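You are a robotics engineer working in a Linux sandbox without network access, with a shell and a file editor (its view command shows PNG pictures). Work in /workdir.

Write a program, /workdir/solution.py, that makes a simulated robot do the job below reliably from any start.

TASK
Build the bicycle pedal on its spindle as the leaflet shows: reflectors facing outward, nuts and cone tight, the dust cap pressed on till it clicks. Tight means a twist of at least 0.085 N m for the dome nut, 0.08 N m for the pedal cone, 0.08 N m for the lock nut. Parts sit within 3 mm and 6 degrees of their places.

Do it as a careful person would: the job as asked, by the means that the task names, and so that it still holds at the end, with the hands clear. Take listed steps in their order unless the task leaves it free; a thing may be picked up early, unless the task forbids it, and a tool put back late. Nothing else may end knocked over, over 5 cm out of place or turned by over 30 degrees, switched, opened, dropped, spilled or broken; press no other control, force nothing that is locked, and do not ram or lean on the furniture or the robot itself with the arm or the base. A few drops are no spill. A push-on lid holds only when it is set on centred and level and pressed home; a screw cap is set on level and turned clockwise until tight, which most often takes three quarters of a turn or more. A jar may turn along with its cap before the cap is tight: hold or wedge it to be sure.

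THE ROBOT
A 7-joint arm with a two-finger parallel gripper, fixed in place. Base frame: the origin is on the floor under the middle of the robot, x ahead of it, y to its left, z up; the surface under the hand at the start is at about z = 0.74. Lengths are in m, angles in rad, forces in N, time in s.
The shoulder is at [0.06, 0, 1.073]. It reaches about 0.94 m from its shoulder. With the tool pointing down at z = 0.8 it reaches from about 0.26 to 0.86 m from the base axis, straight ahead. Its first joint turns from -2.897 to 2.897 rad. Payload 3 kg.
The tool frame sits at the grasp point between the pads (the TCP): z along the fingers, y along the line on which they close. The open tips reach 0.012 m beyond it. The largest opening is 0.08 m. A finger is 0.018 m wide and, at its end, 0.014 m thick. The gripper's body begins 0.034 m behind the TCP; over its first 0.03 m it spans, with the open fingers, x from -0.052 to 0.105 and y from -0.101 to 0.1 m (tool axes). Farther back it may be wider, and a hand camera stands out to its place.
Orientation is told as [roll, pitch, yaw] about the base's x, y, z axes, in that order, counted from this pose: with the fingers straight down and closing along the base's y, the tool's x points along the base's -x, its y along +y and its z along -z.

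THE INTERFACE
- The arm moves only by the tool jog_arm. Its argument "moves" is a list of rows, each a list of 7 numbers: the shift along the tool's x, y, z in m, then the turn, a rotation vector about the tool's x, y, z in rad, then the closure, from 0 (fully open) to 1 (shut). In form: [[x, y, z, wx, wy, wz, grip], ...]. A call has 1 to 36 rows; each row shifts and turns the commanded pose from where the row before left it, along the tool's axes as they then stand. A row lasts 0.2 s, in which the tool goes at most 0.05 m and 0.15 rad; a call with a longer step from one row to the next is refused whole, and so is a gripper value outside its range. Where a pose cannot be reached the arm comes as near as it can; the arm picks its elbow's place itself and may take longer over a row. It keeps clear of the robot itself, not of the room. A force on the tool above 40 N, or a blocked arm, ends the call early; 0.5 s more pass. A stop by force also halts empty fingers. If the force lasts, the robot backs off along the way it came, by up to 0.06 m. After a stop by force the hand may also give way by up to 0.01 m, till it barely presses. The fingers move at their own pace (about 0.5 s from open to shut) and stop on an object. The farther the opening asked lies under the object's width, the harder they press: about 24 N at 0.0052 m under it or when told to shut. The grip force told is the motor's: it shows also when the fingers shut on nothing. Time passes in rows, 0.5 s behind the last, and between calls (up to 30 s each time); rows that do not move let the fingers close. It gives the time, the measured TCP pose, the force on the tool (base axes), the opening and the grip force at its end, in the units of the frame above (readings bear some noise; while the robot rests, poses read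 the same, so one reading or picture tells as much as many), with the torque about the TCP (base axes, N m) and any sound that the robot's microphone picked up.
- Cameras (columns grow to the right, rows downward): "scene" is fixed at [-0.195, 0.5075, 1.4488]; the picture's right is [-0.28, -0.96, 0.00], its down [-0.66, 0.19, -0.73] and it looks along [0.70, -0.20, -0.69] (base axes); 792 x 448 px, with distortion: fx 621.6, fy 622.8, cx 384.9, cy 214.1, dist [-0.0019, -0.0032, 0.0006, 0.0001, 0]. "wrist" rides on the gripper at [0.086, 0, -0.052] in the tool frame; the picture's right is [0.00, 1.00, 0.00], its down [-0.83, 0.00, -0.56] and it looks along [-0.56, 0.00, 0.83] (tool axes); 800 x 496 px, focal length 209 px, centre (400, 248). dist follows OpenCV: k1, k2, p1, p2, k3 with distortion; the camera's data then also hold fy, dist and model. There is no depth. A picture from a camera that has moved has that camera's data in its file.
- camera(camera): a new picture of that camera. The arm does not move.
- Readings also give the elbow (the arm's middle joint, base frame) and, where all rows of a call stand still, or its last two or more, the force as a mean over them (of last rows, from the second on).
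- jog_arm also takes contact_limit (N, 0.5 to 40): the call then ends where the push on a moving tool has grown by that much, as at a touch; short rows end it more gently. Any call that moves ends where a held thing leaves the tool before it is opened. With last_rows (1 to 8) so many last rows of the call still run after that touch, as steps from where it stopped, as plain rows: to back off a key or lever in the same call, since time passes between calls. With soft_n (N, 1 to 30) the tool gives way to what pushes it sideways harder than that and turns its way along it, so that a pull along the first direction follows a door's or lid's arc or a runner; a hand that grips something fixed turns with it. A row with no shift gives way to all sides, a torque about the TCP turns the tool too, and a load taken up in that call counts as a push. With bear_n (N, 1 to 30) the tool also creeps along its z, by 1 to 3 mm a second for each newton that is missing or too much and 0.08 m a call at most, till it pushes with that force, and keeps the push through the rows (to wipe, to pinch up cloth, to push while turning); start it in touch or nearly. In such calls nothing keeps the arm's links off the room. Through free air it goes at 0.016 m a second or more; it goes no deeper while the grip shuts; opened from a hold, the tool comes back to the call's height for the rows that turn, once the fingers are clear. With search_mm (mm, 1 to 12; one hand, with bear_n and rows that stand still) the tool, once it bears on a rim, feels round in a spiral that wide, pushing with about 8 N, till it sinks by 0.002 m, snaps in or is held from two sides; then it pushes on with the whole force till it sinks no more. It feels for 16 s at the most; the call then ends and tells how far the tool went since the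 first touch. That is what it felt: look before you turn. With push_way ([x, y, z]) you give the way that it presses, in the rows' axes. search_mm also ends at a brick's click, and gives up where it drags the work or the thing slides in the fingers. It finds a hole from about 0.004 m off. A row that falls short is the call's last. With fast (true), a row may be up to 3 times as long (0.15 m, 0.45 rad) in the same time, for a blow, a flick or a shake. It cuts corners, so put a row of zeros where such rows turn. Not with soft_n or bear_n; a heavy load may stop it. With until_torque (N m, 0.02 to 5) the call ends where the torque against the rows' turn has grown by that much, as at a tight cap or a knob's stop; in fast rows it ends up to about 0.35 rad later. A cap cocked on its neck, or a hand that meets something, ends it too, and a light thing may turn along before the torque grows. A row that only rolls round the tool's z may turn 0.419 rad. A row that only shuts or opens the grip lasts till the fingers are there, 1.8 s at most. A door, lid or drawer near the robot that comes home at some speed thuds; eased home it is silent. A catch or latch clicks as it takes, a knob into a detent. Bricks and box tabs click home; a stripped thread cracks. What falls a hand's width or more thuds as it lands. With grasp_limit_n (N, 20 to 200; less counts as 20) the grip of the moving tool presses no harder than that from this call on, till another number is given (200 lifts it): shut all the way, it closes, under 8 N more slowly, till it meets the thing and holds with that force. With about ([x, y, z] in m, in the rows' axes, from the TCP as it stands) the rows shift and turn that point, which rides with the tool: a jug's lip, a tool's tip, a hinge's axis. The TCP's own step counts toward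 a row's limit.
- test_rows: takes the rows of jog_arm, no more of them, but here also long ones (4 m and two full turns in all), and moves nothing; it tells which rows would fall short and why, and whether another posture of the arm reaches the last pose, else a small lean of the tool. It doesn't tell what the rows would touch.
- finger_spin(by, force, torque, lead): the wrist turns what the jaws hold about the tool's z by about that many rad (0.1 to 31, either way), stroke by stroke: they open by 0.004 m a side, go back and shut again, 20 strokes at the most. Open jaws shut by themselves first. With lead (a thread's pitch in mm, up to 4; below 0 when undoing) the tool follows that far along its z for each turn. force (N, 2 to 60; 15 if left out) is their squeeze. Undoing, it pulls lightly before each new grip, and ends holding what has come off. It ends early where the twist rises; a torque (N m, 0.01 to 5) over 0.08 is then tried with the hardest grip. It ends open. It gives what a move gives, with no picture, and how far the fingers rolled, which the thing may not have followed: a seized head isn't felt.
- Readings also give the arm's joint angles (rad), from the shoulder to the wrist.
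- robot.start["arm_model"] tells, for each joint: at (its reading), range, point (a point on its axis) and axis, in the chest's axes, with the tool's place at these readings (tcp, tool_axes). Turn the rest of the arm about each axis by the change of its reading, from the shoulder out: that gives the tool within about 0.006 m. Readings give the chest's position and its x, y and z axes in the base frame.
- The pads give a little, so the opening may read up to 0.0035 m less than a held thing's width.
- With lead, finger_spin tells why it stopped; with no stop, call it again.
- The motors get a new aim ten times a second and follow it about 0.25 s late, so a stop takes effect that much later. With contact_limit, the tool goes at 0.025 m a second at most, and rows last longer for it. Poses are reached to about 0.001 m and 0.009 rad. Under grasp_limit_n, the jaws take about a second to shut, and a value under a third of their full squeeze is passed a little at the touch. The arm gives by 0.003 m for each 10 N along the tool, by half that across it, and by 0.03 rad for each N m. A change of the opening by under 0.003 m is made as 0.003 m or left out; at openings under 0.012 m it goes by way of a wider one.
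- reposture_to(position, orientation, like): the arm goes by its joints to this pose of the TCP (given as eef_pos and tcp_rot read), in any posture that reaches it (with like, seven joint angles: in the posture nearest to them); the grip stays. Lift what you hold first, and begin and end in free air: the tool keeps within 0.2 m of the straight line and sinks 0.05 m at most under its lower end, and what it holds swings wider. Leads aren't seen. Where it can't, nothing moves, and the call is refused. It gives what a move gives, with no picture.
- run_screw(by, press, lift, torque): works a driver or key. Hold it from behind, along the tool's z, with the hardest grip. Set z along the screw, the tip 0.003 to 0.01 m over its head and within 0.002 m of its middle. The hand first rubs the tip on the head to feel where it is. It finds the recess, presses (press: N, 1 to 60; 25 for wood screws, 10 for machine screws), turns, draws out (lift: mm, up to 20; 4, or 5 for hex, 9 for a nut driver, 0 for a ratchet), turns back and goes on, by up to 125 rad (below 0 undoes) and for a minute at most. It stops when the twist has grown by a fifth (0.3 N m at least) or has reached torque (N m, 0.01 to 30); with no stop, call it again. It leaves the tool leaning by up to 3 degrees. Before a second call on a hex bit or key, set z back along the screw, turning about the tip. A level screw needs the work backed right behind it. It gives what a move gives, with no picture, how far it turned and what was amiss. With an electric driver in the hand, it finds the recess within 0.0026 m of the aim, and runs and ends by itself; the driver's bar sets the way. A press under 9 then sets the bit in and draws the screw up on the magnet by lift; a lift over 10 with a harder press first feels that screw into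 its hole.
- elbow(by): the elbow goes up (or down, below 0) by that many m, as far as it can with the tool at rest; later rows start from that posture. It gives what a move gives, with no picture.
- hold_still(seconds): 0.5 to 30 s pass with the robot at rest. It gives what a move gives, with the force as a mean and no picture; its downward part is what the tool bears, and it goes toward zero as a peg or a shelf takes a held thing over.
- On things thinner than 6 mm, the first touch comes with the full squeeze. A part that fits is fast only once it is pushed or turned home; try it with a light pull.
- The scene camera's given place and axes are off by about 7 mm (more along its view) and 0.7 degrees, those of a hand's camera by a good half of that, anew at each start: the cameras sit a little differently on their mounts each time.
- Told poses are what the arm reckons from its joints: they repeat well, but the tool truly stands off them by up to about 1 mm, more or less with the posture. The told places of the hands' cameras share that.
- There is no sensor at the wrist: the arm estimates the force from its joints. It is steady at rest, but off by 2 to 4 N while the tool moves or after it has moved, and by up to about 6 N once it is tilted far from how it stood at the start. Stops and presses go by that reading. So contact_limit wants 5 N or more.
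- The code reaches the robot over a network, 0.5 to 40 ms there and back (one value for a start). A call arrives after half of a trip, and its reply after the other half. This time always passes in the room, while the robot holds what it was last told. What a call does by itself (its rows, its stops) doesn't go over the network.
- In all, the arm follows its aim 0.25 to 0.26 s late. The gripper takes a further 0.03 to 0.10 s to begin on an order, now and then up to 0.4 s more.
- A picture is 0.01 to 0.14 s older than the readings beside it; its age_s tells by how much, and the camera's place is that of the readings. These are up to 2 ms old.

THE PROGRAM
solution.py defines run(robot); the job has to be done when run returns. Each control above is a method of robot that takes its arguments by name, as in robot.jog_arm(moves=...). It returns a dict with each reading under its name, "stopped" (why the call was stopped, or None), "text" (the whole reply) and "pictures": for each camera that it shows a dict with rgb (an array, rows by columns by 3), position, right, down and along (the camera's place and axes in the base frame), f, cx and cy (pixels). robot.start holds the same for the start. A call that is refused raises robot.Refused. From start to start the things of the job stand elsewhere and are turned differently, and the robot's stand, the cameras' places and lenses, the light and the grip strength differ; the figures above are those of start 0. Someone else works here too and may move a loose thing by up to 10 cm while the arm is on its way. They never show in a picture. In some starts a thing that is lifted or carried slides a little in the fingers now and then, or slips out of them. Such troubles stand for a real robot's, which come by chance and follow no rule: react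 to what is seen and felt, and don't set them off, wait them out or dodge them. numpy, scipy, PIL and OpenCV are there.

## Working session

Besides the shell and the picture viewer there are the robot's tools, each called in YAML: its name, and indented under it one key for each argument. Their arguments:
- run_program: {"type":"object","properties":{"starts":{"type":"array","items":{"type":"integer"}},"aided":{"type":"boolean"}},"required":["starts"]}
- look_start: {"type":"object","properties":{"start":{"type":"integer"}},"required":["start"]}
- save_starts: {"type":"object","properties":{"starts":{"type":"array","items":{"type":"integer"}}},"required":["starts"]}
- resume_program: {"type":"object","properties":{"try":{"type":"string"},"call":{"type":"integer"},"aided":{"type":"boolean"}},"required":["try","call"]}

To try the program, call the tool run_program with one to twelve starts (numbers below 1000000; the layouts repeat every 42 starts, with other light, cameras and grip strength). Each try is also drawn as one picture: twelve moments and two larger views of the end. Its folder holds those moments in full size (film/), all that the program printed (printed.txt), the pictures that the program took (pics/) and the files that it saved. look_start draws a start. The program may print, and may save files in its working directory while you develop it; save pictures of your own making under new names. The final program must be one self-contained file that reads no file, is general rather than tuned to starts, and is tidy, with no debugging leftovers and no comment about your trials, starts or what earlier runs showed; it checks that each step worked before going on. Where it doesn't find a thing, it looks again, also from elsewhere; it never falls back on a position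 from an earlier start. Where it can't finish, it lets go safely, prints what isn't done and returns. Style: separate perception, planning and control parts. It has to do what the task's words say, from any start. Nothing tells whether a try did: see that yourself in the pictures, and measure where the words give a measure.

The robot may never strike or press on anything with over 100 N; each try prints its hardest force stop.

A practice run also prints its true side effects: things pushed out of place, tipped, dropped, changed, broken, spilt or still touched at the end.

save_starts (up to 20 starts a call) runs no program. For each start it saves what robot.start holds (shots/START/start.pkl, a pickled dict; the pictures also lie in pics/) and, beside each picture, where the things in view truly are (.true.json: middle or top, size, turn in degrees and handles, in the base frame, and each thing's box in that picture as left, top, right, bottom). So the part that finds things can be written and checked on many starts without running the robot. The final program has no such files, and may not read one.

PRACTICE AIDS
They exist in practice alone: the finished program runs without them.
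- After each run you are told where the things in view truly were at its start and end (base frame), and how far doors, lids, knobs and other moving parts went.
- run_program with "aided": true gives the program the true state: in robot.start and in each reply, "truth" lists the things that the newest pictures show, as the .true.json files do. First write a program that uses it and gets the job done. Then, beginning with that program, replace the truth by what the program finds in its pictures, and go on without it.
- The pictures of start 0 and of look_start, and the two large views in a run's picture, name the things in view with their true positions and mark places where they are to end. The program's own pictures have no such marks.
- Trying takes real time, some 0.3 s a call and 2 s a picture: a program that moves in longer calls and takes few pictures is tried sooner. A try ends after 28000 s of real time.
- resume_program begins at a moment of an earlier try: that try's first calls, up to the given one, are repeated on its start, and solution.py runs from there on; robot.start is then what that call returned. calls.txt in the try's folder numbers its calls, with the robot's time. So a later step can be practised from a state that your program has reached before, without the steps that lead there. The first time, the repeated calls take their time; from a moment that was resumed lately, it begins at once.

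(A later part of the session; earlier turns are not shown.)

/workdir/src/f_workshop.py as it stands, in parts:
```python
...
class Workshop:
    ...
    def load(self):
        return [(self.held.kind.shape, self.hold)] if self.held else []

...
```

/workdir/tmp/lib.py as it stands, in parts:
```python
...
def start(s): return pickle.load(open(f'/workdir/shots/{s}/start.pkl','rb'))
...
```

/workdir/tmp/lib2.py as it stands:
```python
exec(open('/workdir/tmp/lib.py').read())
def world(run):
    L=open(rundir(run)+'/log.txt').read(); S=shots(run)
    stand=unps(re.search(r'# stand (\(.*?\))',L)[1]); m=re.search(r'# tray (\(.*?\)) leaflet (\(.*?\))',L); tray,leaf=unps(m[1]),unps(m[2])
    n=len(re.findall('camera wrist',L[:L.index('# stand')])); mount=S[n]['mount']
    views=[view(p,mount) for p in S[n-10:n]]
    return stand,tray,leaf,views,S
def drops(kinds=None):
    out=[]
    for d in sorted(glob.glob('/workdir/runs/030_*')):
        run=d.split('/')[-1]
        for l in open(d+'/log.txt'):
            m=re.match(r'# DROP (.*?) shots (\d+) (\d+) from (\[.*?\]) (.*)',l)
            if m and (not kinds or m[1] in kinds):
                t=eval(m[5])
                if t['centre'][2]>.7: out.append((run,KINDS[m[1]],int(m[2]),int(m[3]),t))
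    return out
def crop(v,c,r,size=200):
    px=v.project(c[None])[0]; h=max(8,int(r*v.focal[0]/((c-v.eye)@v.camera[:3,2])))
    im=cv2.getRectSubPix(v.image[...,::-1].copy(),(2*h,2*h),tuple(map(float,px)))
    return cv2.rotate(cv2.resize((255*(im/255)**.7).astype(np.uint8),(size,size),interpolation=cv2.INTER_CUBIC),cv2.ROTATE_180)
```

```bash
cd /workdir; sed -n '/^def own_points/,$p' src/c_search.py; sed -n 1,6p src/b_fitting.py; grep -n "^ON_TABLE\|^FINE\|^COARSE\|^ROUND_ABOUT\|^SEEN\|^FRAME_PLAY" src/*.py
```

```text
def own_points(kind, pose):
    """Points that have a part's colour from wherever they are seen. Upright steel faces only mirror the table."""
    points = probes(kind.shape, pose, -99, -0.8, 400, tops_only=kind.colour == "steel")
    return points[norm(carry(inv(pose), points)[:, :2], axis=1) > kind.bore][:70]


@lru_cache
def part_pattern(kind, rest):
    pose = kind.rests[rest]
    return [(own_points(kind, pose), kind.colour, 1.0), (probes(kind.shape, pose, 2, 5), kind.colour, -1.0)]


def surroundings(shape, pose, margin=9.0):
    """Points on the table a margin outside a shape's footprint."""
    footprint, ways = carry(pose, shape.skeleton)[:, :2], polygon(1, 32)
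    return np.c_[footprint[(ways @ footprint.T).argmax(1)] + margin * ways, np.full(32, TABLE_Z)]


def lowest(shape, pose):
    return carry(pose, shape.skeleton)[:, 2].min()


def lookalikes(kind, pose):
    """The poses in which a part fills about the same room, beginning with the given one."""
    middle = shift(*kind.shape.middle)
    spins = QUARTERS[::1 if kind is TREAD_KIND else 2] if kind.period == 2 * pi else (0,)
    poses = [pose @ middle @ turn(z=spin) @ turn(x=flip) @ inv(middle)
             for flip in (0, pi)[:1 + kind.two_ended] for spin in spins]
    return [shift(z=lowest(kind.shape, pose) - lowest(kind.shape, other)) @ other for other in poses]


def hollowness(kind, pose, views, screens):
    """Above zero if the views show a part's hollows where they should be, below zero if they show plain faces.

    A hollow is darker than the face beside it, or much lighter where the table shows through it.
    """
    local, total, weight = np.reshape(kind.hollows, (-1, 3)), 0.0, 4.0
    for view in views if len(local) else ():
        pixels = view.project(carry(pose, local))
        shown = view.frames(pixels) & ~kind.shape.hides(local, carry(inv(pose), view.eye))
        shown &= ~view.blocked(carry(pose, local), screens)
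        level = sum(cv2.remap(view.image, (pixels + offset)[None].astype(np.float32), None, cv2.INTER_LINEAR)[0].mean(1)
                    for offset in polygon(0.7, 4)) + 10
        darker = (level[1::2] - level[::2]) / (level[1::2] + level[::2])
        distinct = shown[::2] * shown[1::2] * (norm(pixels[::2] - pixels[1::2], axis=1) / 4).clip(max=1)
        total += distinct @ (np.maximum(darker, -darker - 0.15).clip(0, 0.3) - 0.13)
        weight += distinct.sum()
    return 2 * total / weight


def settle(kind, guesses, views, screens, restarts=ROUND_ABOUT):
    """The pose of a resting part that the nearest views bear out best, and its agreement with them.

    A part that is thought to be upright has to look much better upside down before that is believed.
    """
    def bonus(pose):
        faith = 0.12 if tilt_of(guesses[0]) < 0.5 else 0.03
        return hollowness(kind, pose, views, screens) + faith * (pose[:3, 2] @ guesses[0][:3, 2] > 0)

    middle = carry(guesses[0], [kind.shape.middle])
    views = [view for view in views if view.frames(view.project(middle), 8)[0] and not view.blocked(middle, screens)[0]]
    views = sorted(views, key=lambda view: norm(view.eye - middle))[:4]
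    if not views:
        return guesses[0], 0.0
    if abs(guesses[0][2, 2]) < 0.999:
        sigma = np.array([20, 20, 1.0, 0.05, 0.05, 0.5])
    elif kind is REFLECTOR_KIND:
        sigma = np.array([5, 5, 0.02, 0.01, 0.01, 0.15])
    else:
        sigma = ON_TABLE * [1, 1, 1, 1, 1, 1 if kind.period else 1e-4]
    return best_fit(kind.shape, guesses, views, sigma, screens, restarts, bonus, pivot=shift(*kind.shape.middle))


def search_near(evidence, kind, rest, seed):
    """Where a part's pattern fits best, resting in that way on the level of the seed; and its match."""
    period = kind.period if rest == 0 else 2 * pi
    footprint = norm(carry(kind.rests[rest], kind.shape.skeleton)[:, :2], axis=1).max()
    yaws = np.arange(0, period - 0.01, pi / 12) if period else [0]
    return evidence.search(part_pattern(kind, rest), seed, 0.8 * footprint, yaws, 4)


def standing_sightings(evidence, kind, seeds, screens):
    """(pose, merit) of whatever may be a part of that kind, upright on the bare table."""
    for seed in seeds:
        pose, match = search_near(evidence, kind, 0, on_table(seed))
        around = surroundings(kind.shape, pose)
        covered = np.any([shape.distance(carry(inv(at), around + [0, 0, 2])) < 5 for shape, at in screens], axis=0)
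        bare = np.maximum(evidence.ever("table", around[None])[0], covered).mean()
        if match > 0.2 and bare > 0.55:
            guesses = [guess for guess in lookalikes(kind, pose) if tilt_of(guess) < 1]
            pose, score = settle(kind, guesses, evidence.views, screens, ROUND_ABOUT[::3])
            yield pose, match + score - 0.6 * (1 - bare)


def find_parts(views, parts, centre, table, screens):
    """Gives each of the loose parts the best sighting of its kind, if there is a convincing one."""
    evidence, found = Evidence(views, screens), []
    for kind in dict.fromkeys(part.kind for part in parts if part.lost):
        seeds = evidence.patches(kind.colour, grid(on_table(centre) + [0, 0, 5], 520, 3), 0.1)
        if len(seeds):
            bare = evidence.share("table", seeds[:, None] + np.c_[polygon(32, 16), [-5] * 16]).mean(1)
            seeds = seeds[(bare > 0.25) & (table.distance(seeds) < 0)]
        found += [(kind, *sighting) for sighting in standing_sightings(evidence, kind, seeds, screens)]
    taken = []
    for kind, pose, merit in sorted(found, key=lambda sighting: -sighting[2]):
        part = next((part for part in parts if part.lost and part.kind is kind), None)
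        middle = carry(pose, kind.shape.middle)
        if merit > CONVINCING and part and all(shape.distance(carry(inv(at), middle)) > 4 for shape, at in taken):
            part.pose, part.lost = pose, False
            taken.append((kind.shape, pose))
            note('found', kind.name, ps(pose), '%.2f' % merit)  #D


def fresh_patches(evidence, earlier, kind, ground, table):
    """Places over a grid on the ground where a part's colour shows that was not there earlier, the surest first."""
    levels = [evidence.share(kind.colour, points) ** 2 * (1 - earlier.share(kind.colour, points))
              for points in (ground + [0, 0, 4], ground + [0, 0, 18])]
    level = np.max([blurred(level, kind.width / 12) - 1.5 * blurred(level, kind.width / 3) for level in levels], axis=0)
    return peaks(ground, level * (table.distance(ground) < 5), 0.03)


def stray_sightings(evidence, earlier, kind, seeds, table, screens):
    """(pose, merit) of whatever may be a part of that kind, fallen anyhow. What was there earlier does not count."""
    def fresh(rest, pose, match):
        return match - max(0, earlier.match(part_pattern(kind, rest), pose[None])[0]), rest, pose

    def best_distinct(options):
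        kept = []
        for match, rest, pose in sorted(options, key=lambda option: -option[0]):
            distinct = all(rest != other or norm((pose - at)[:2, 3]) > 8 for _, other, at in kept)
            if distinct and match > 0.1 and table.distance(pose[:3, 3]) < 0:
                kept.append((match, rest, pose))
        return kept[:5]

    level = [fresh(rest, *search_near(evidence, kind, rest, seed)) for seed in seeds for rest in range(len(kind.rests))]
    leaning = [fresh(rest, *evidence.tumble(part_pattern(kind, rest), pose)) for _, rest, pose in level]
    for options, doubt in ((level, 0), (leaning, 0.12)):
        for match, rest, pose in best_distinct(options):
            spins = np.arange(6 if rest and kind.shape.radius < 30 else 1) * pi / 6
            guesses = [guess for spin in spins for guess in lookalikes(kind, pose @ turn(z=spin) @ kind.rests[rest])]
            pose, score = settle(kind, guesses, evidence.views, screens, ROUND_ABOUT[::3])
            note('  lead', kind.name, rest, doubt, carry(pose, kind.shape.middle).round(), 'tilt %.0f %.2f %.2f' % (np.degrees(tilt_of(pose)), match, score))  #D
            yield pose, match + score - doubt


def stowed_sighting(part, tray, views, screens):
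    """The pose of a part if it is at its place in the tray, and the merit of that. A fair match there is no chance."""
    pose, score = settle(part.kind, [tray @ part.place], views, screens)
    merit = score + Evidence(views).match(part_pattern(part.kind, 0), pose[None])[0]
    return pose, merit + 0.4 * (merit > 0.7)


SEEN, SEATED = 0.42, 0.6                        # of agreements
LIKELY, CONVINCING, CERTAIN = 0.6, 0.85, 1.1    # of merits
FRAME_PLAY = np.array([0.7, 0.7, 0.3, 0.008, 0.008, 0.04])


def hold_at_rest(kind, pose, view, screens):
    """The pose, in the tool frame, of a part that the jaws have just closed on, centred and perhaps squared."""
    axis = kind.shape.middle * [0, 0, 1]
    centred = view.tool @ shift(y=-pinch(kind.shape, inv(view.tool) @ pose)[1]) @ inv(view.tool) @ pose
    guesses = [centred]
    if kind.period and abs(pose[2, 2]) > 0.95:
        askew = wrap(heading_of(view.tool) - yaw_of(pose), pi / 3 if kind is LOCK_NUT_KIND else pi / 2)
        guesses.append(centred @ turn(z=askew * np.sign(pose[2, 2])))
    axes = turn(z=heading_of(view.tool))[:3, :3]
    rocking = 0.02 if kind is REFLECTOR_KIND else 0.005
    sigma = [1.5, 0.3, 0.02, 0.005, rocking, 0.1 if kind.period else 1e-4]
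    seen, score = best_fit(kind.shape, guesses, [view], sigma, screens, np.outer(np.arange(-5, 6), axes[:, 0]),
                           axes=axes, pivot=shift(*axis))
    seen = seen if score > 0.3 else guesses[-1]
    note('  at rest: off', (inv(view.tool) @ pose)[:2, 3].round(1), 'change', (inv(view.tool) @ (seen - centred))[:3, 3].round(2), np.degrees(rotvec(seen @ inv(centred))).round(1), '%.2f' % score)  #D
    return inv(view.tool) @ seen


def hold_in_flight(kind, hold, view, screens):
    """The hold anew: in the fingers a part may slide down, and a long one may swing between them."""
    long = kind.tall or kind is PLATE_KIND
    sigma = [0.15 + 2 * abs(view.tool[2, 0]), 0.15, 2.0, 0.005, 0.03 if long else 0.005, 0.04 if kind.period else 1e-4]
    guesses = [view.tool @ shift(z=4 + slide) @ turn(y=swing) @ shift(z=-4) @ hold
               for slide in np.arange(0, 9, 1.5) for swing in ((0, -0.1, 0.1) if long else (0,))]
    how = dict(things=screens, axes=view.tool[:3, :3], pivot=shift(*carry(inv(hold), [0, 0, 4])))
    kept = fit_pose(kind.shape, view.tool @ hold, [view], sigma, **how)
    seen, score = best_fit(kind.shape, guesses, [view], sigma, **how)
    seen = seen if score > agreement(kind.shape, kept, [view], screens) + 0.04 else kept
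    note('  in flight: change', (inv(view.tool) @ seen - hold)[:3, 3].round(2), np.degrees(rotvec(inv(view.tool) @ seen @ inv(hold))).round(1), '%.2f %.2f <- %.2f' % (score, agreement(kind.shape, kept, [view]), agreement(kind.shape, view.tool @ hold, [view])))  #D
    return inv(view.tool) @ seen


def colour_shares(evidence, colour, points, screens=()):
    """For each view, the share of those points that are in plain sight which have the colour."""
    shares = []
    for view, (sure, _, _) in zip(evidence.views, evidence.readings(colour, points[None])):
        free = ~view.blocked(points, screens)
        shares.append(sure[0] @ free / max(free.sum(), 5))
    return np.array(shares)


def fit_seated(kind, seat, views, screens):
    """The pose of a part that is in its seat, or askew or stuck over it; and how surely it is there (0 to 1)."""
    evidence = Evidence(views)
    if kind is REFLECTOR_KIND:
        top = np.array([[x, y, 57.5] for x in (0, 1.5, 3) for y in (-3, 0, 3)])
        shares = np.array([colour_shares(evidence, kind.colour, carry(seat, top + [0, 0, rise])) for rise in range(30)])
        note('  orange', shares[0].round(2), np.round(shares.min(1)[:14:2], 2))  #D
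        return seat @ shift(z=max(0, np.argmax(np.r_[shares.min(1), 0] < 0.5) - 9)), 1.3 * np.sqrt(np.sort(shares[0])[-2:].prod())
    points = own_points(kind, np.eye(4))
    if kind is RACE_KIND:
        poses = [seat @ shift(z=rise) for rise in np.arange(0, TABLE_Z + SPINDLE_TIP - seat[2, 3] - 15, 3)]
        return seat, min(1, 10 * max(colour_shares(evidence, kind.colour, carry(pose, points), screens).min() for pose in poses))
    spins = {TREAD_KIND: np.arange(-4, 5) * 0.14, LOCK_NUT_KIND: np.arange(4) * pi / 12}.get(kind, (0,))
    sigma = [0.4, 0.4, 1.0, 0.005, 0.005, 0.08 if kind.period else 1e-4]
    down = best_fit(kind.shape, [seat @ turn(z=spin) for spin in spins], views, sigma, screens)
    stuck = best_fit(kind.shape, [seat @ upright(0, 0, rise, spin) for rise in np.arange(2, 13, 2) for spin in spins[::2]],
                     views, sigma, screens)
    pose, score = stuck if stuck[1] > down[1] + 0.05 else down
    note('  edges %.2f %.2f' % (down[1], stuck[1]), colour_shares(evidence, kind.colour, carry(pose, points), screens).round(2))  #D
    return pose, (score + min(1, colour_shares(evidence, kind.colour, carry(pose, points), screens).mean() / 0.7)) / 2


# ======================================================================================
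# Perception
# ======================================================================================

src/b_fitting.py:110:ON_TABLE = np.array([20, 20, 0.02, 1e-5, 1e-5, 0.5])
src/b_fitting.py:111:ROUND_ABOUT = np.c_[np.r_[polygon(2, 6), polygon(4, 12)], np.zeros(18)]
src/b_fitting.py:112:FINE, COARSE = (2.5, 2, 1.5, 1.5), (6, 5, 4, 3, 2.5, 2, 1.5, 1.5)
src/c_search.py:368:SEEN, SEATED = 0.42, 0.6                        # of agreements
src/c_search.py:370:FRAME_PLAY = np.array([0.7, 0.7, 0.3, 0.008, 0.008, 0.04])
```

```bash
cd /workdir; for s in 30 32 26; do echo == $s; grep "^#" runs/034_start$s/log.txt | grep -v "lead\|tray\|edges\|elbow\|at rest\|in flight\|seen\|#  frame\|orange\|line\|lowered\|spin" | cut -c1-125 | grep -B3 -A1 "no way\|not come down"; done
```

```text
== 30
# SETBACK the part has left the fingers [207. 706. 997.]
#  SIGHTING frame [208. 706. 740.] (126.63 790.64 755.34 yaw -154.2 tilt -25.1 51.5) 1.32
#  SIGHTING frame [109. 827. 740.] (126.44 791.07 755.07 yaw -153.9 tilt -25.4 51.3) 1.31
# SETBACK there is no way to take the frame [108. 808. 869.]
#  confirm frame (126.04 789.94 751.87 yaw -154.6 tilt -24.5 51.8) moved 3.4 0.57
--
#  put down reflector (-45.95 726.68 745.14 yaw -17.8 tilt 57.0 4.9) lean -4
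#  confirm reflector (-47.18 726.91 745.59 yaw -21.8 tilt 57.1 5.0) moved 1.3 0.79
#  confirm reflector (-48.33 726.78 744.01 yaw 109.4 tilt 57.1 4.9) moved 2.0 0.74
# SETBACK the hand does not come down to the part [ -0. 731. 749.]
#  confirm reflector (-48.31 726.69 745.49 yaw 94.8 tilt 57.1 4.6) moved 1.5 0.88
== 32
#  SIGHTING frame [-76. 679. 740.] (-151.07 656.64 754.41 yaw 102.6 tilt 55.8 12.8) 1.24
#  confirm frame (-151.32 656.09 754.16 yaw 103.1 tilt 55.8 13.1) moved 0.7 0.57
#  confirm frame (-151.77 657.29 756.40 yaw 103.0 tilt 55.7 13.1) moved 2.6 0.47
# SETBACK the hand does not come down to the part [-82. 673. 761.]
#  confirm frame (-151.52 656.08 754.48 yaw 103.0 tilt 55.7 13.1) moved 2.3 0.55
#  confirm frame (-151.69 656.39 754.91 yaw 102.8 tilt 55.7 13.0) moved 0.6 0.52
# SETBACK the hand does not come down to the part [-82. 672. 761.]
#  confirm frame (-152.81 656.34 753.36 yaw 102.1 tilt 55.8 12.4) moved 1.9 0.59
== 26
#  SIGHTING reflector [115. 722. 740.] (107.42 748.43 760.82 yaw 140.4 tilt 16.1 -52.7) 1.41
#  confirm reflector (106.14 748.53 758.84 yaw 143.1 tilt 17.4 -52.8) moved 2.4 0.77
#  confirm reflector (105.32 748.59 757.57 yaw 146.3 tilt 18.2 -52.9) moved 1.5 0.50
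# SETBACK the hand does not come down to the part [114. 722. 768.]
#  confirm reflector (107.64 743.74 758.05 yaw 141.9 tilt 14.0 -54.1) moved 5.4 0.23
--
#  put down reflector (236.24 726.18 746.18 yaw 43.1 tilt -53.9 -19.3) lean -0
#  confirm reflector (236.38 726.56 747.21 yaw 27.3 tilt -53.8 -19.1) moved 1.1 0.87
#  confirm reflector (236.37 726.16 747.90 yaw 24.8 tilt -53.7 -18.7) moved 0.8 0.81
# SETBACK the hand does not come down to the part [188. 709. 758.]
#  confirm reflector (236.26 726.40 749.85 yaw 23.2 tilt -53.5 -19.1) moved 2.0 0.91
```

```bash
cd /workdir; cat tmp/g1.py; cat tmp/ed.py; sed -n '/^def on_ground/,/^def table_top/p' src/c_search.py; grep -n "test_rows" runs/034_start24/log.txt | cut -c1-220 | sed -n '20,60p' | cut -d' ' -f3- | sort | uniq -c | sort -rn | head
```

```text
exec(open('/workdir/tmp/d4.py').read().split("if __name__")[0])
@lru_cache(1)
def plain(run): return Evidence(setting(run)[3])
def plan(n):
    run,k,a,b,t=DR[n]; vs,stand,tray,leaf,still,earlier=scene(n); pose=pickle.load(open('/workdir/tmp/dp%d.pkl'%n,'rb'))
    if pose is None: return print(n,k.name,'not found')
    room=Room([(STAND,stand),(TRAY,tray),(LEAFLET,leaf)]+still,plain(run)); part=Part(k,pose); s='%2d %-9s z%2d t%3d r%d:'%(n,k.name,lowest(k.shape,pose)-740,np.degrees(tilt_of(pose)),norm(pose[:2,3])); t0=time.time()
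    for i in range(5):
        g=next(fitting_grasps(part,room),None)
        if g: s+=' FIT'; break
        spots=room.free_spots(part.pose[:3,3]); g=next(moving_grasps(part,spots,room),None)
        if not g: s+=' NO GRASP'; break
        hold=inv(g.tool)@part.pose; c,tool=next(iter(landings(part,hold,g.width,spots,room)))
        p=tool@hold; s+=' [w%.0f/%d lean %.0f room %.1f -> lean %.0f t%.0f c%.1f]'%(g.width,g.spare,np.degrees(lean_of(g.tool[2,:3])),room.cost(g),np.degrees(lean_of(tool[2,:3])),np.degrees(tilt_of(p)),c)
        if tilt_of(p)<k.steadiness+.1: p=upright(*on_table(p[:3,3]),yaw_of(p))
        else:
            r=min([turn(y=pi/2)@turn(z=a) for a in QUARTERS]+[turn(y=pi),turn()],key=lambda r:-r[2,:3]@p[2,:3]); ax=np.cross(p[2,:3],r[2,:3]); q=p@turn(*(-ax*np.arcsin(min(1,norm(ax)))/max(norm(ax),1e-9)))
            if (q[2,:3]@r[2,:3]<.99): q=p
            if abs(p[2,2])<.4 and k.period==0: q=p@np.eye(4); z=np.r_[p[:2,2]/norm(p[:2,2]),0]; q[:3,:3]=np.c_[[0,0,-1],np.cross(z,[0,0,-1]),z]
            p=shift(z=740-lowest(k.shape,q))@q
        part.pose=p
    print(s,'%.0fs'%(time.time()-t0),flush=True)
for n in eval(sys.argv[1]): plan(n)
def sub(f,a,b):
    f='/workdir/src/'+f; s=open(f).read(); assert s.count(a)==1,(f,a,s.count(a)); open(f,'w').write(s.replace(a,b))
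def between(f,a,b,new):
    f='/workdir/src/'+f; s=open(f).read(); assert s.count(a)==1,(f,a,s.count(a)); i=s.index(a); j=s.index(b,i) if b else len(s); open(f,'w').write(s[:i]+new+s[j:])
def on_ground(points, fixtures):
    """The points, set down on the table, the tray or the stand's base."""
    points = points * [1, 1, 0]
    tops = [-shape.first_hit(carry(inv(pose), points), -pose[2, :3]) for shape, pose in fixtures]
    return points + np.max(tops, axis=0).clip(TABLE_Z, TABLE_Z + 28.6)[..., None] * [0, 0, 1]


def table_top(evidence, centre):
      9 test_rows {'moves': 5} every row is in reach
      4 test_rows {'moves': 2} every row is in reach
      3 test_rows {'moves': 9} every row is in reach
      3 test_rows {'moves': 8} would fall short: row 4, 5, 6, 7, 8 (row 4: the arm is stretched; short by 0.006 m and 0.454 rad; another posture of the arm reaches the last pose)
      3 test_rows {'moves': 7} every row is in reach
      2 test_rows {'moves': 8} would fall short: row 4, 5, 6, 7 (row 4: the arm is stretched; short by 0.005 m and 0.279 rad; another posture of the arm reaches the last pose)
      2 test_rows {'moves': 8} would fall short: row 3, 4, 5, 6, 7, 8 (row 3: the arm is stretched; short by 0.002 m and 0.087 rad; another posture of the arm reaches the last pose)
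      2 test_rows {'moves': 6} every row is in reach
      2 test_rows {'moves': 4} every row is in reach
      2 test_rows {'moves': 3} every row is in reach
```

```bash
cd /workdir; n=$(grep -n "put down reflector (1.90" runs/034_start24/log.txt | cut -d: -f1); tail -n +$n runs/034_start24/log.txt | head -34 | grep -v "^#\|camera" | cut -c1-215; grep test_rows runs/034_start24/calls.txt | tail -2 | cut -c1-300; python - <<'E'
import pickle
s=pickle.load(open('/workdir/shots/24/start.pkl','rb'))
for k,v in s['arm_model'].items(): print(k,v)
E
```

```text
408 r936 test_rows {'moves': 8} would fall short: row 4, 5, 6, 7, 8 (row 4: the arm is stretched; short by 0.005 m and 0.332 rad; another posture of the arm reaches the last pose)
409 r936 test_rows {'moves': 8} would fall short: row 4, 5, 6, 7, 8 (row 4: the arm is stretched; short by 0.006 m and 0.454 rad; another posture of the arm reaches the last pose)
410 r937 test_rows {'moves': 8} would fall short: row 4, 5, 6, 7, 8 (row 4: the arm is stretched; short by 0.005 m and 0.349 rad; another posture of the arm reaches the last pose)
411 r937 test_rows {'moves': 8} would fall short: row 4, 5, 6 (row 4: the arm is stretched; short by 0.003 m and 0.175 rad; another posture of the arm reaches the last pose)
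412 r938 test_rows {'moves': 8} would fall short: row 4, 5, 6, 7, 8 (row 4: the arm is stretched; short by 0.005 m and 0.332 rad; another posture of the arm reaches the last pose)
413 r938 test_rows {'moves': 8} would fall short: row 4, 5, 6 (row 4: the arm is stretched; short by 0.003 m and 0.175 rad; another posture of the arm reaches the last pose)
414 r938 test_rows {'moves': 8} would fall short: row 4, 5, 6, 7, 8 (row 4: the arm is stretched; short by 0.006 m and 0.454 rad; another posture of the arm reaches the last pose)
415 r938 test_rows {'moves': 8} would fall short: row 4, 5, 6, 7, 8 (row 4: the arm is stretched; short by 0.006 m and 0.454 rad; another posture of the arm reaches the last pose)
416 r939 test_rows {'moves': 2} every row is in reach
417 r939 test_rows {'moves': 3} every row is in reach
418 r939 jog_arm {'moves': 2} t706 [ 49.4 719.6 859.8] [0.003, 0.002, -3.126] F[-0.7, -0.4, -1.7] M[-0.23, -0.16, -0.05] g24.7/0 q-0.07
419 r940 jog_arm {'moves': 1} t707 [ 49.4 719.6 859.8] [0.003, 0.002, -3.126] F[-0.7, -0.4, -1.7] M[-0.22, -0.15, -0.03] g29.8/0 q-0.07
420 r940 jog_arm {'moves': 4} t708 [ 50.2 719.3 849.5] [0.003, 0.002, -3.135] F[-1.7, -0.8, 0.2] M[-0.05, -0.39, 0.08] g29.8/0 q-0.07
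422 r945 test_rows {'moves': 8} would fall short: row 4, 5, 6, 7, 8 (row 4: the arm is stretched; short by 0.004 m and 0.349 rad; another posture of the arm reaches the last pose)
423 r945 test_rows {'moves': 8} would fall short: row 4, 5, 6 (row 4: the arm is stretched; short by 0.003 m and 0.175 rad; another posture of the arm reaches the last pose)
424 r946 test_rows {'moves': 8} would fall short: row 4, 5, 6, 7, 8 (row 4: the arm is stretched; short by 0.005 m and 0.471 rad; another posture of the arm reaches the last pose)
425 r946 test_rows {'moves': 8} would fall short: row 4, 5, 6, 7, 8 (row 4: the arm is stretched; short by 0.004 m and 0.332 rad; another posture of the arm reaches the last pose)
426 r947 test_rows {'moves': 8} would fall short: row 4, 5, 6 (row 4: the arm is stretched; short by 0.003 m and 0.175 rad; another posture of the arm reaches the last pose)
427 r947 test_rows {'moves': 8} would fall short: row 4, 5, 6, 7, 8 (row 4: the arm is stretched; short by 0.004 m and 0.332 rad; another posture of the arm reaches the last pose)
428 r947 test_rows {'moves': 8} would fall short: row 4, 5, 6, 7, 8 (row 4: the arm is stretched; short by 0.005 m and 0.471 rad; another posture of the arm reaches the last pose)
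429 r948 test_rows {'moves': 8} would fall short: row 4, 5, 6, 7, 8 (row 4: the arm is stretched; short by 0.005 m and 0.471 rad; another posture of the arm reaches the last pose)
430 r948 test_rows {'moves': 8} would fall short: row 4, 5, 6 (row 4: the arm is stretched; short by 0.003 m and 0.175 rad; another posture of the arm reaches the last pose)
431 r949 test_rows {'moves': 2} every row is in reach
432 r949 test_rows {'moves': 3} every row is in reach
433 r950 jog_arm {'moves': 3} t712 [ 49.4 719.8 778.5] [0.003, 0.002, -3.126] F[-0.1, 0.0, -0.5] M[-0.24, -0.26, -0.05] g29.8/0 q-0.08
435 r953 jog_arm {'moves': 9, 'contact_limit': 9} t715 [ 50.8 719.2 752.7] [0.0, -0.035, -3.126] F[-1.9, -0.8, 2.1] M[-0.07, -0.47, -0.05] g29.8/0 q-0.05
436 r953 jog_arm {'moves': 1} t716 [ 50.8 719.2 752.7] [0.0, -0.035, -3.126] F[-2.1, -1.4, 2.6] M[-0.13, -0.47, -0.05] g14.6/44 q-0.05
654 951.7 s test_rows
655 951.8 s test_rows
at [1.2151, -0.35011, 0.01484, 2.37801, 0.00541, 1.11422, 1.22592]
range [[-2.86234, 2.86234], [-1.72788, 1.72788], [-2.86234, 2.86234], [0.10472, 3.03687], [-2.86234, 2.86234], [-0.57596, 3.12414], [-3.64774, 2.07694]]
point [[0.06, 0.0, 0.0], [0.06, 0.0, 0.0], [0.0222, -0.1016, 0.2968], [0.0481, -0.0286, 0.3251], [0.1763, 0.3302, 0.2297], [0.1763, 0.3302, 0.2297], [0.206, 0.413, 0.1227]]
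axis [[0.0, 0.0, 1.0], [-0.9374, 0.3483, 0.0], [-0.1195, -0.3216, 0.9393], [-0.9421, 0.3353, -0.0051], [0.303, 0.8447, -0.4413], [-0.9413, 0.3375, -0.0001], [0.0, -0.0004, -1.0]]
slides [False, False, False, False, False, False, False]
tcp [0.206, 0.413, 0.0227]
tool_axes [[-1.0, -0.0006, 0.0], [-0.0006, 1.0, -0.0004], [0.0, -0.0004, -1.0]]
```

```bash
cd /workdir; cat tmp/d4.py; grep -h -A8 "STEP lock" runs/03[134]_*/log.txt >/dev/null; for d in runs/03[134]_*; do awk '/STEP lock/{p=1} /STEP dust/{p=0} p&&/lowered to/' $d/log.txt; done | cut -c1-70 | head -24
```

```text
exec(open("/workdir/tmp/lib2.py").read())
import time
DR=drops(); cv2.setNumThreads(1)
def truth_pose(t,k): 
    c=1000*np.array(t['centre']); return c
@lru_cache(1)
def setting(run):
    stand,tray,leaf,sv,S=world(run); L=open(rundir(run)+'/log.txt').read()
    parts=[(KINDS[m[1]],unps(m[2])) for m in re.finditer(r'# found (.*?) (\(.*?\))',L)]+[(k,tray@p) for k,p in TRAY_PLACES]
    return stand,tray,leaf,sv,S,parts,Evidence(sv,[(k.shape,p) for k,p in parts])
def scene(n):
    run,k,a,b,t=DR[n]; stand,tray,leaf,sv,S,parts,earlier=setting(run)
    vs=[view(S[i]) for i in range(a+1,b+1)]
    T=[1000*np.array(x['centre']) for i in range(a,b+1) for x in S[i]['truth']]
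    still=[(kk.shape,p) for kk,p in parts if any(norm(carry(p,kk.shape.middle)-c)<4 for c in T) and norm(carry(p,kk.shape.middle)-1000*np.array(t['centre']))>4]
    return vs,stand,tray,leaf,still,earlier
def who(p,k,run,b,stand):
    m=carry(p,k.shape.middle); x=min(setting(run)[4][b]['truth'],key=lambda x:norm(1000*np.array(x['centre'])-m)); d=norm(1000*np.array(x['centre'])-m)
    return (x['name'] if d<30 else '')+str(carry(inv(stand),m).round().astype(int))
def test(n):
    run,k,a,b,t=DR[n]; vs,stand,tray,leaf,still,earlier=scene(n); fx=[(STAND,stand),(TRAY,tray)]
    NOTES.clear(); t0=time.time(); c=1000*np.array(t['centre'])
    ev=Evidence(vs,still+[(LEAFLET,leaf)]); seeds=fresh_patches(ev,earlier,k,on_ground(grid(c+[20,-25,0],130,3),fx))[:8]
    R=sorted(stray_sightings(ev,earlier,k,seeds,fx+still),key=lambda r:-r[1])
    near=[r for r in R if norm(carry(r[0],k.shape.middle)-c)<25]; far=[r for r in R if norm(carry(r[0],k.shape.middle)-c)>=25]
    same=[1000*np.array(x['centre']) for x in setting(run)[4][b]['truth'] if x['name']==t['name']]
    false=[r for r in far if all(norm(carry(r[0],k.shape.middle)-q)>25 for q in same)]
    s='%2d %-9s z%d t%3d | '%(n,k.name,c[2]-740,t['tilt'])
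    if near:
        p,m=near[0]; s+='merit %.2f err %.1f tilt %3.0f yaw %4.0f/%4.0f'%(m,norm(carry(p,k.shape.middle)-c),np.degrees(tilt_of(p)),np.degrees(yaw_of(p)),t['yaw'])
    else: s+='MISSED'
    print(s,'| false %.2f %s'%((false[0][1],who(false[0][0],k,run,b,stand)) if false else (0,'')),'%.0fs'%(time.time()-t0),flush=True)
    return near[0][0] if near else None
if __name__=='__main__':
    ns=eval(sys.argv[1]); out={}
    for n in ns:
        out[n]=test(n)
        if len(sys.argv)>2: print('\n'.join(NOTES))
    for n,p in out.items(): pickle.dump(p,open('/workdir/tmp/dp%d.pkl'%n,'wb'))
#   lowered to [-0.04 -1.21  6.02] [-0.3 -1.6 -0.6] False
#   lowered to [ 0.66 -0.4   6.87] [ 0.1  0.  -0.8] True
#   lowered to [-0.17  0.09  9.82] [-1.4  2.   0.4] True
#   lowered to [-0.77 -0.45  9.67] [-2.2  0.6  0. ] True
#   lowered to [-0.67 -0.25  9.67] [-2.3  0.5  0.3] True
#   lowered to [ 0.86 -0.74  6.95] [ 1.   4.  -0.3] True
#   lowered to [ 0.54 -0.34  8.65] [ 0.9 -1.1  7.2] False
#   lowered to [ 0.72 -0.76  6.45] [ 1.5 -0.3  2.5] True
#   lowered to [ 0.4  -0.15  8.13] [ 2.9 -2.9  1.9] False
#   lowered to [ 0.27 -0.13  9.03] [0.1 1.1 3.8] True
#   lowered to [ 0.07 -0.83  6.53] [-0.1  2.1  3.1] True
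#   lowered to [ 0.4  -0.69  6.38] [-0.5 -0.3  2.1] True
#   lowered to [ 0.8  -0.58  6.62] [ 1.8 -2.4  3.2] True
#   lowered to [-0.2  -0.74  6.46] [ 1.7 -1.   2.9] True
#   lowered to [ 0.22 -0.31  9.19] [1. 0. 0.] True
#   lowered to [ 0.03 -0.43  8.99] [-1.3  1.2  5.4] False
#   lowered to [-0.36 -0.31  6.62] [-0.8 -2.8  0.2] False
#   lowered to [ 0.35 -0.35  6.33] [-1.7  0.4  0.3] True
#   lowered to [-0.14 -0.85  7.06] [ 0.2 -0.7  1.7] True
#   lowered to [ 0.17 -1.03  6.31] [1.8 0.4 2.7] True
#   lowered to [-0.15  0.5  10.01] [0.7 0.1 0. ] True
#   lowered to [-0.05  0.6   9.91] [ 0.9  0.8 -0.4] True
#   lowered to [ 0.78  1.13 10.22] [-1.3 -1.3 -0.4] True
#   lowered to [ 0.88  1.33 10.22] [-1.1 -1.  -0.3] True
```

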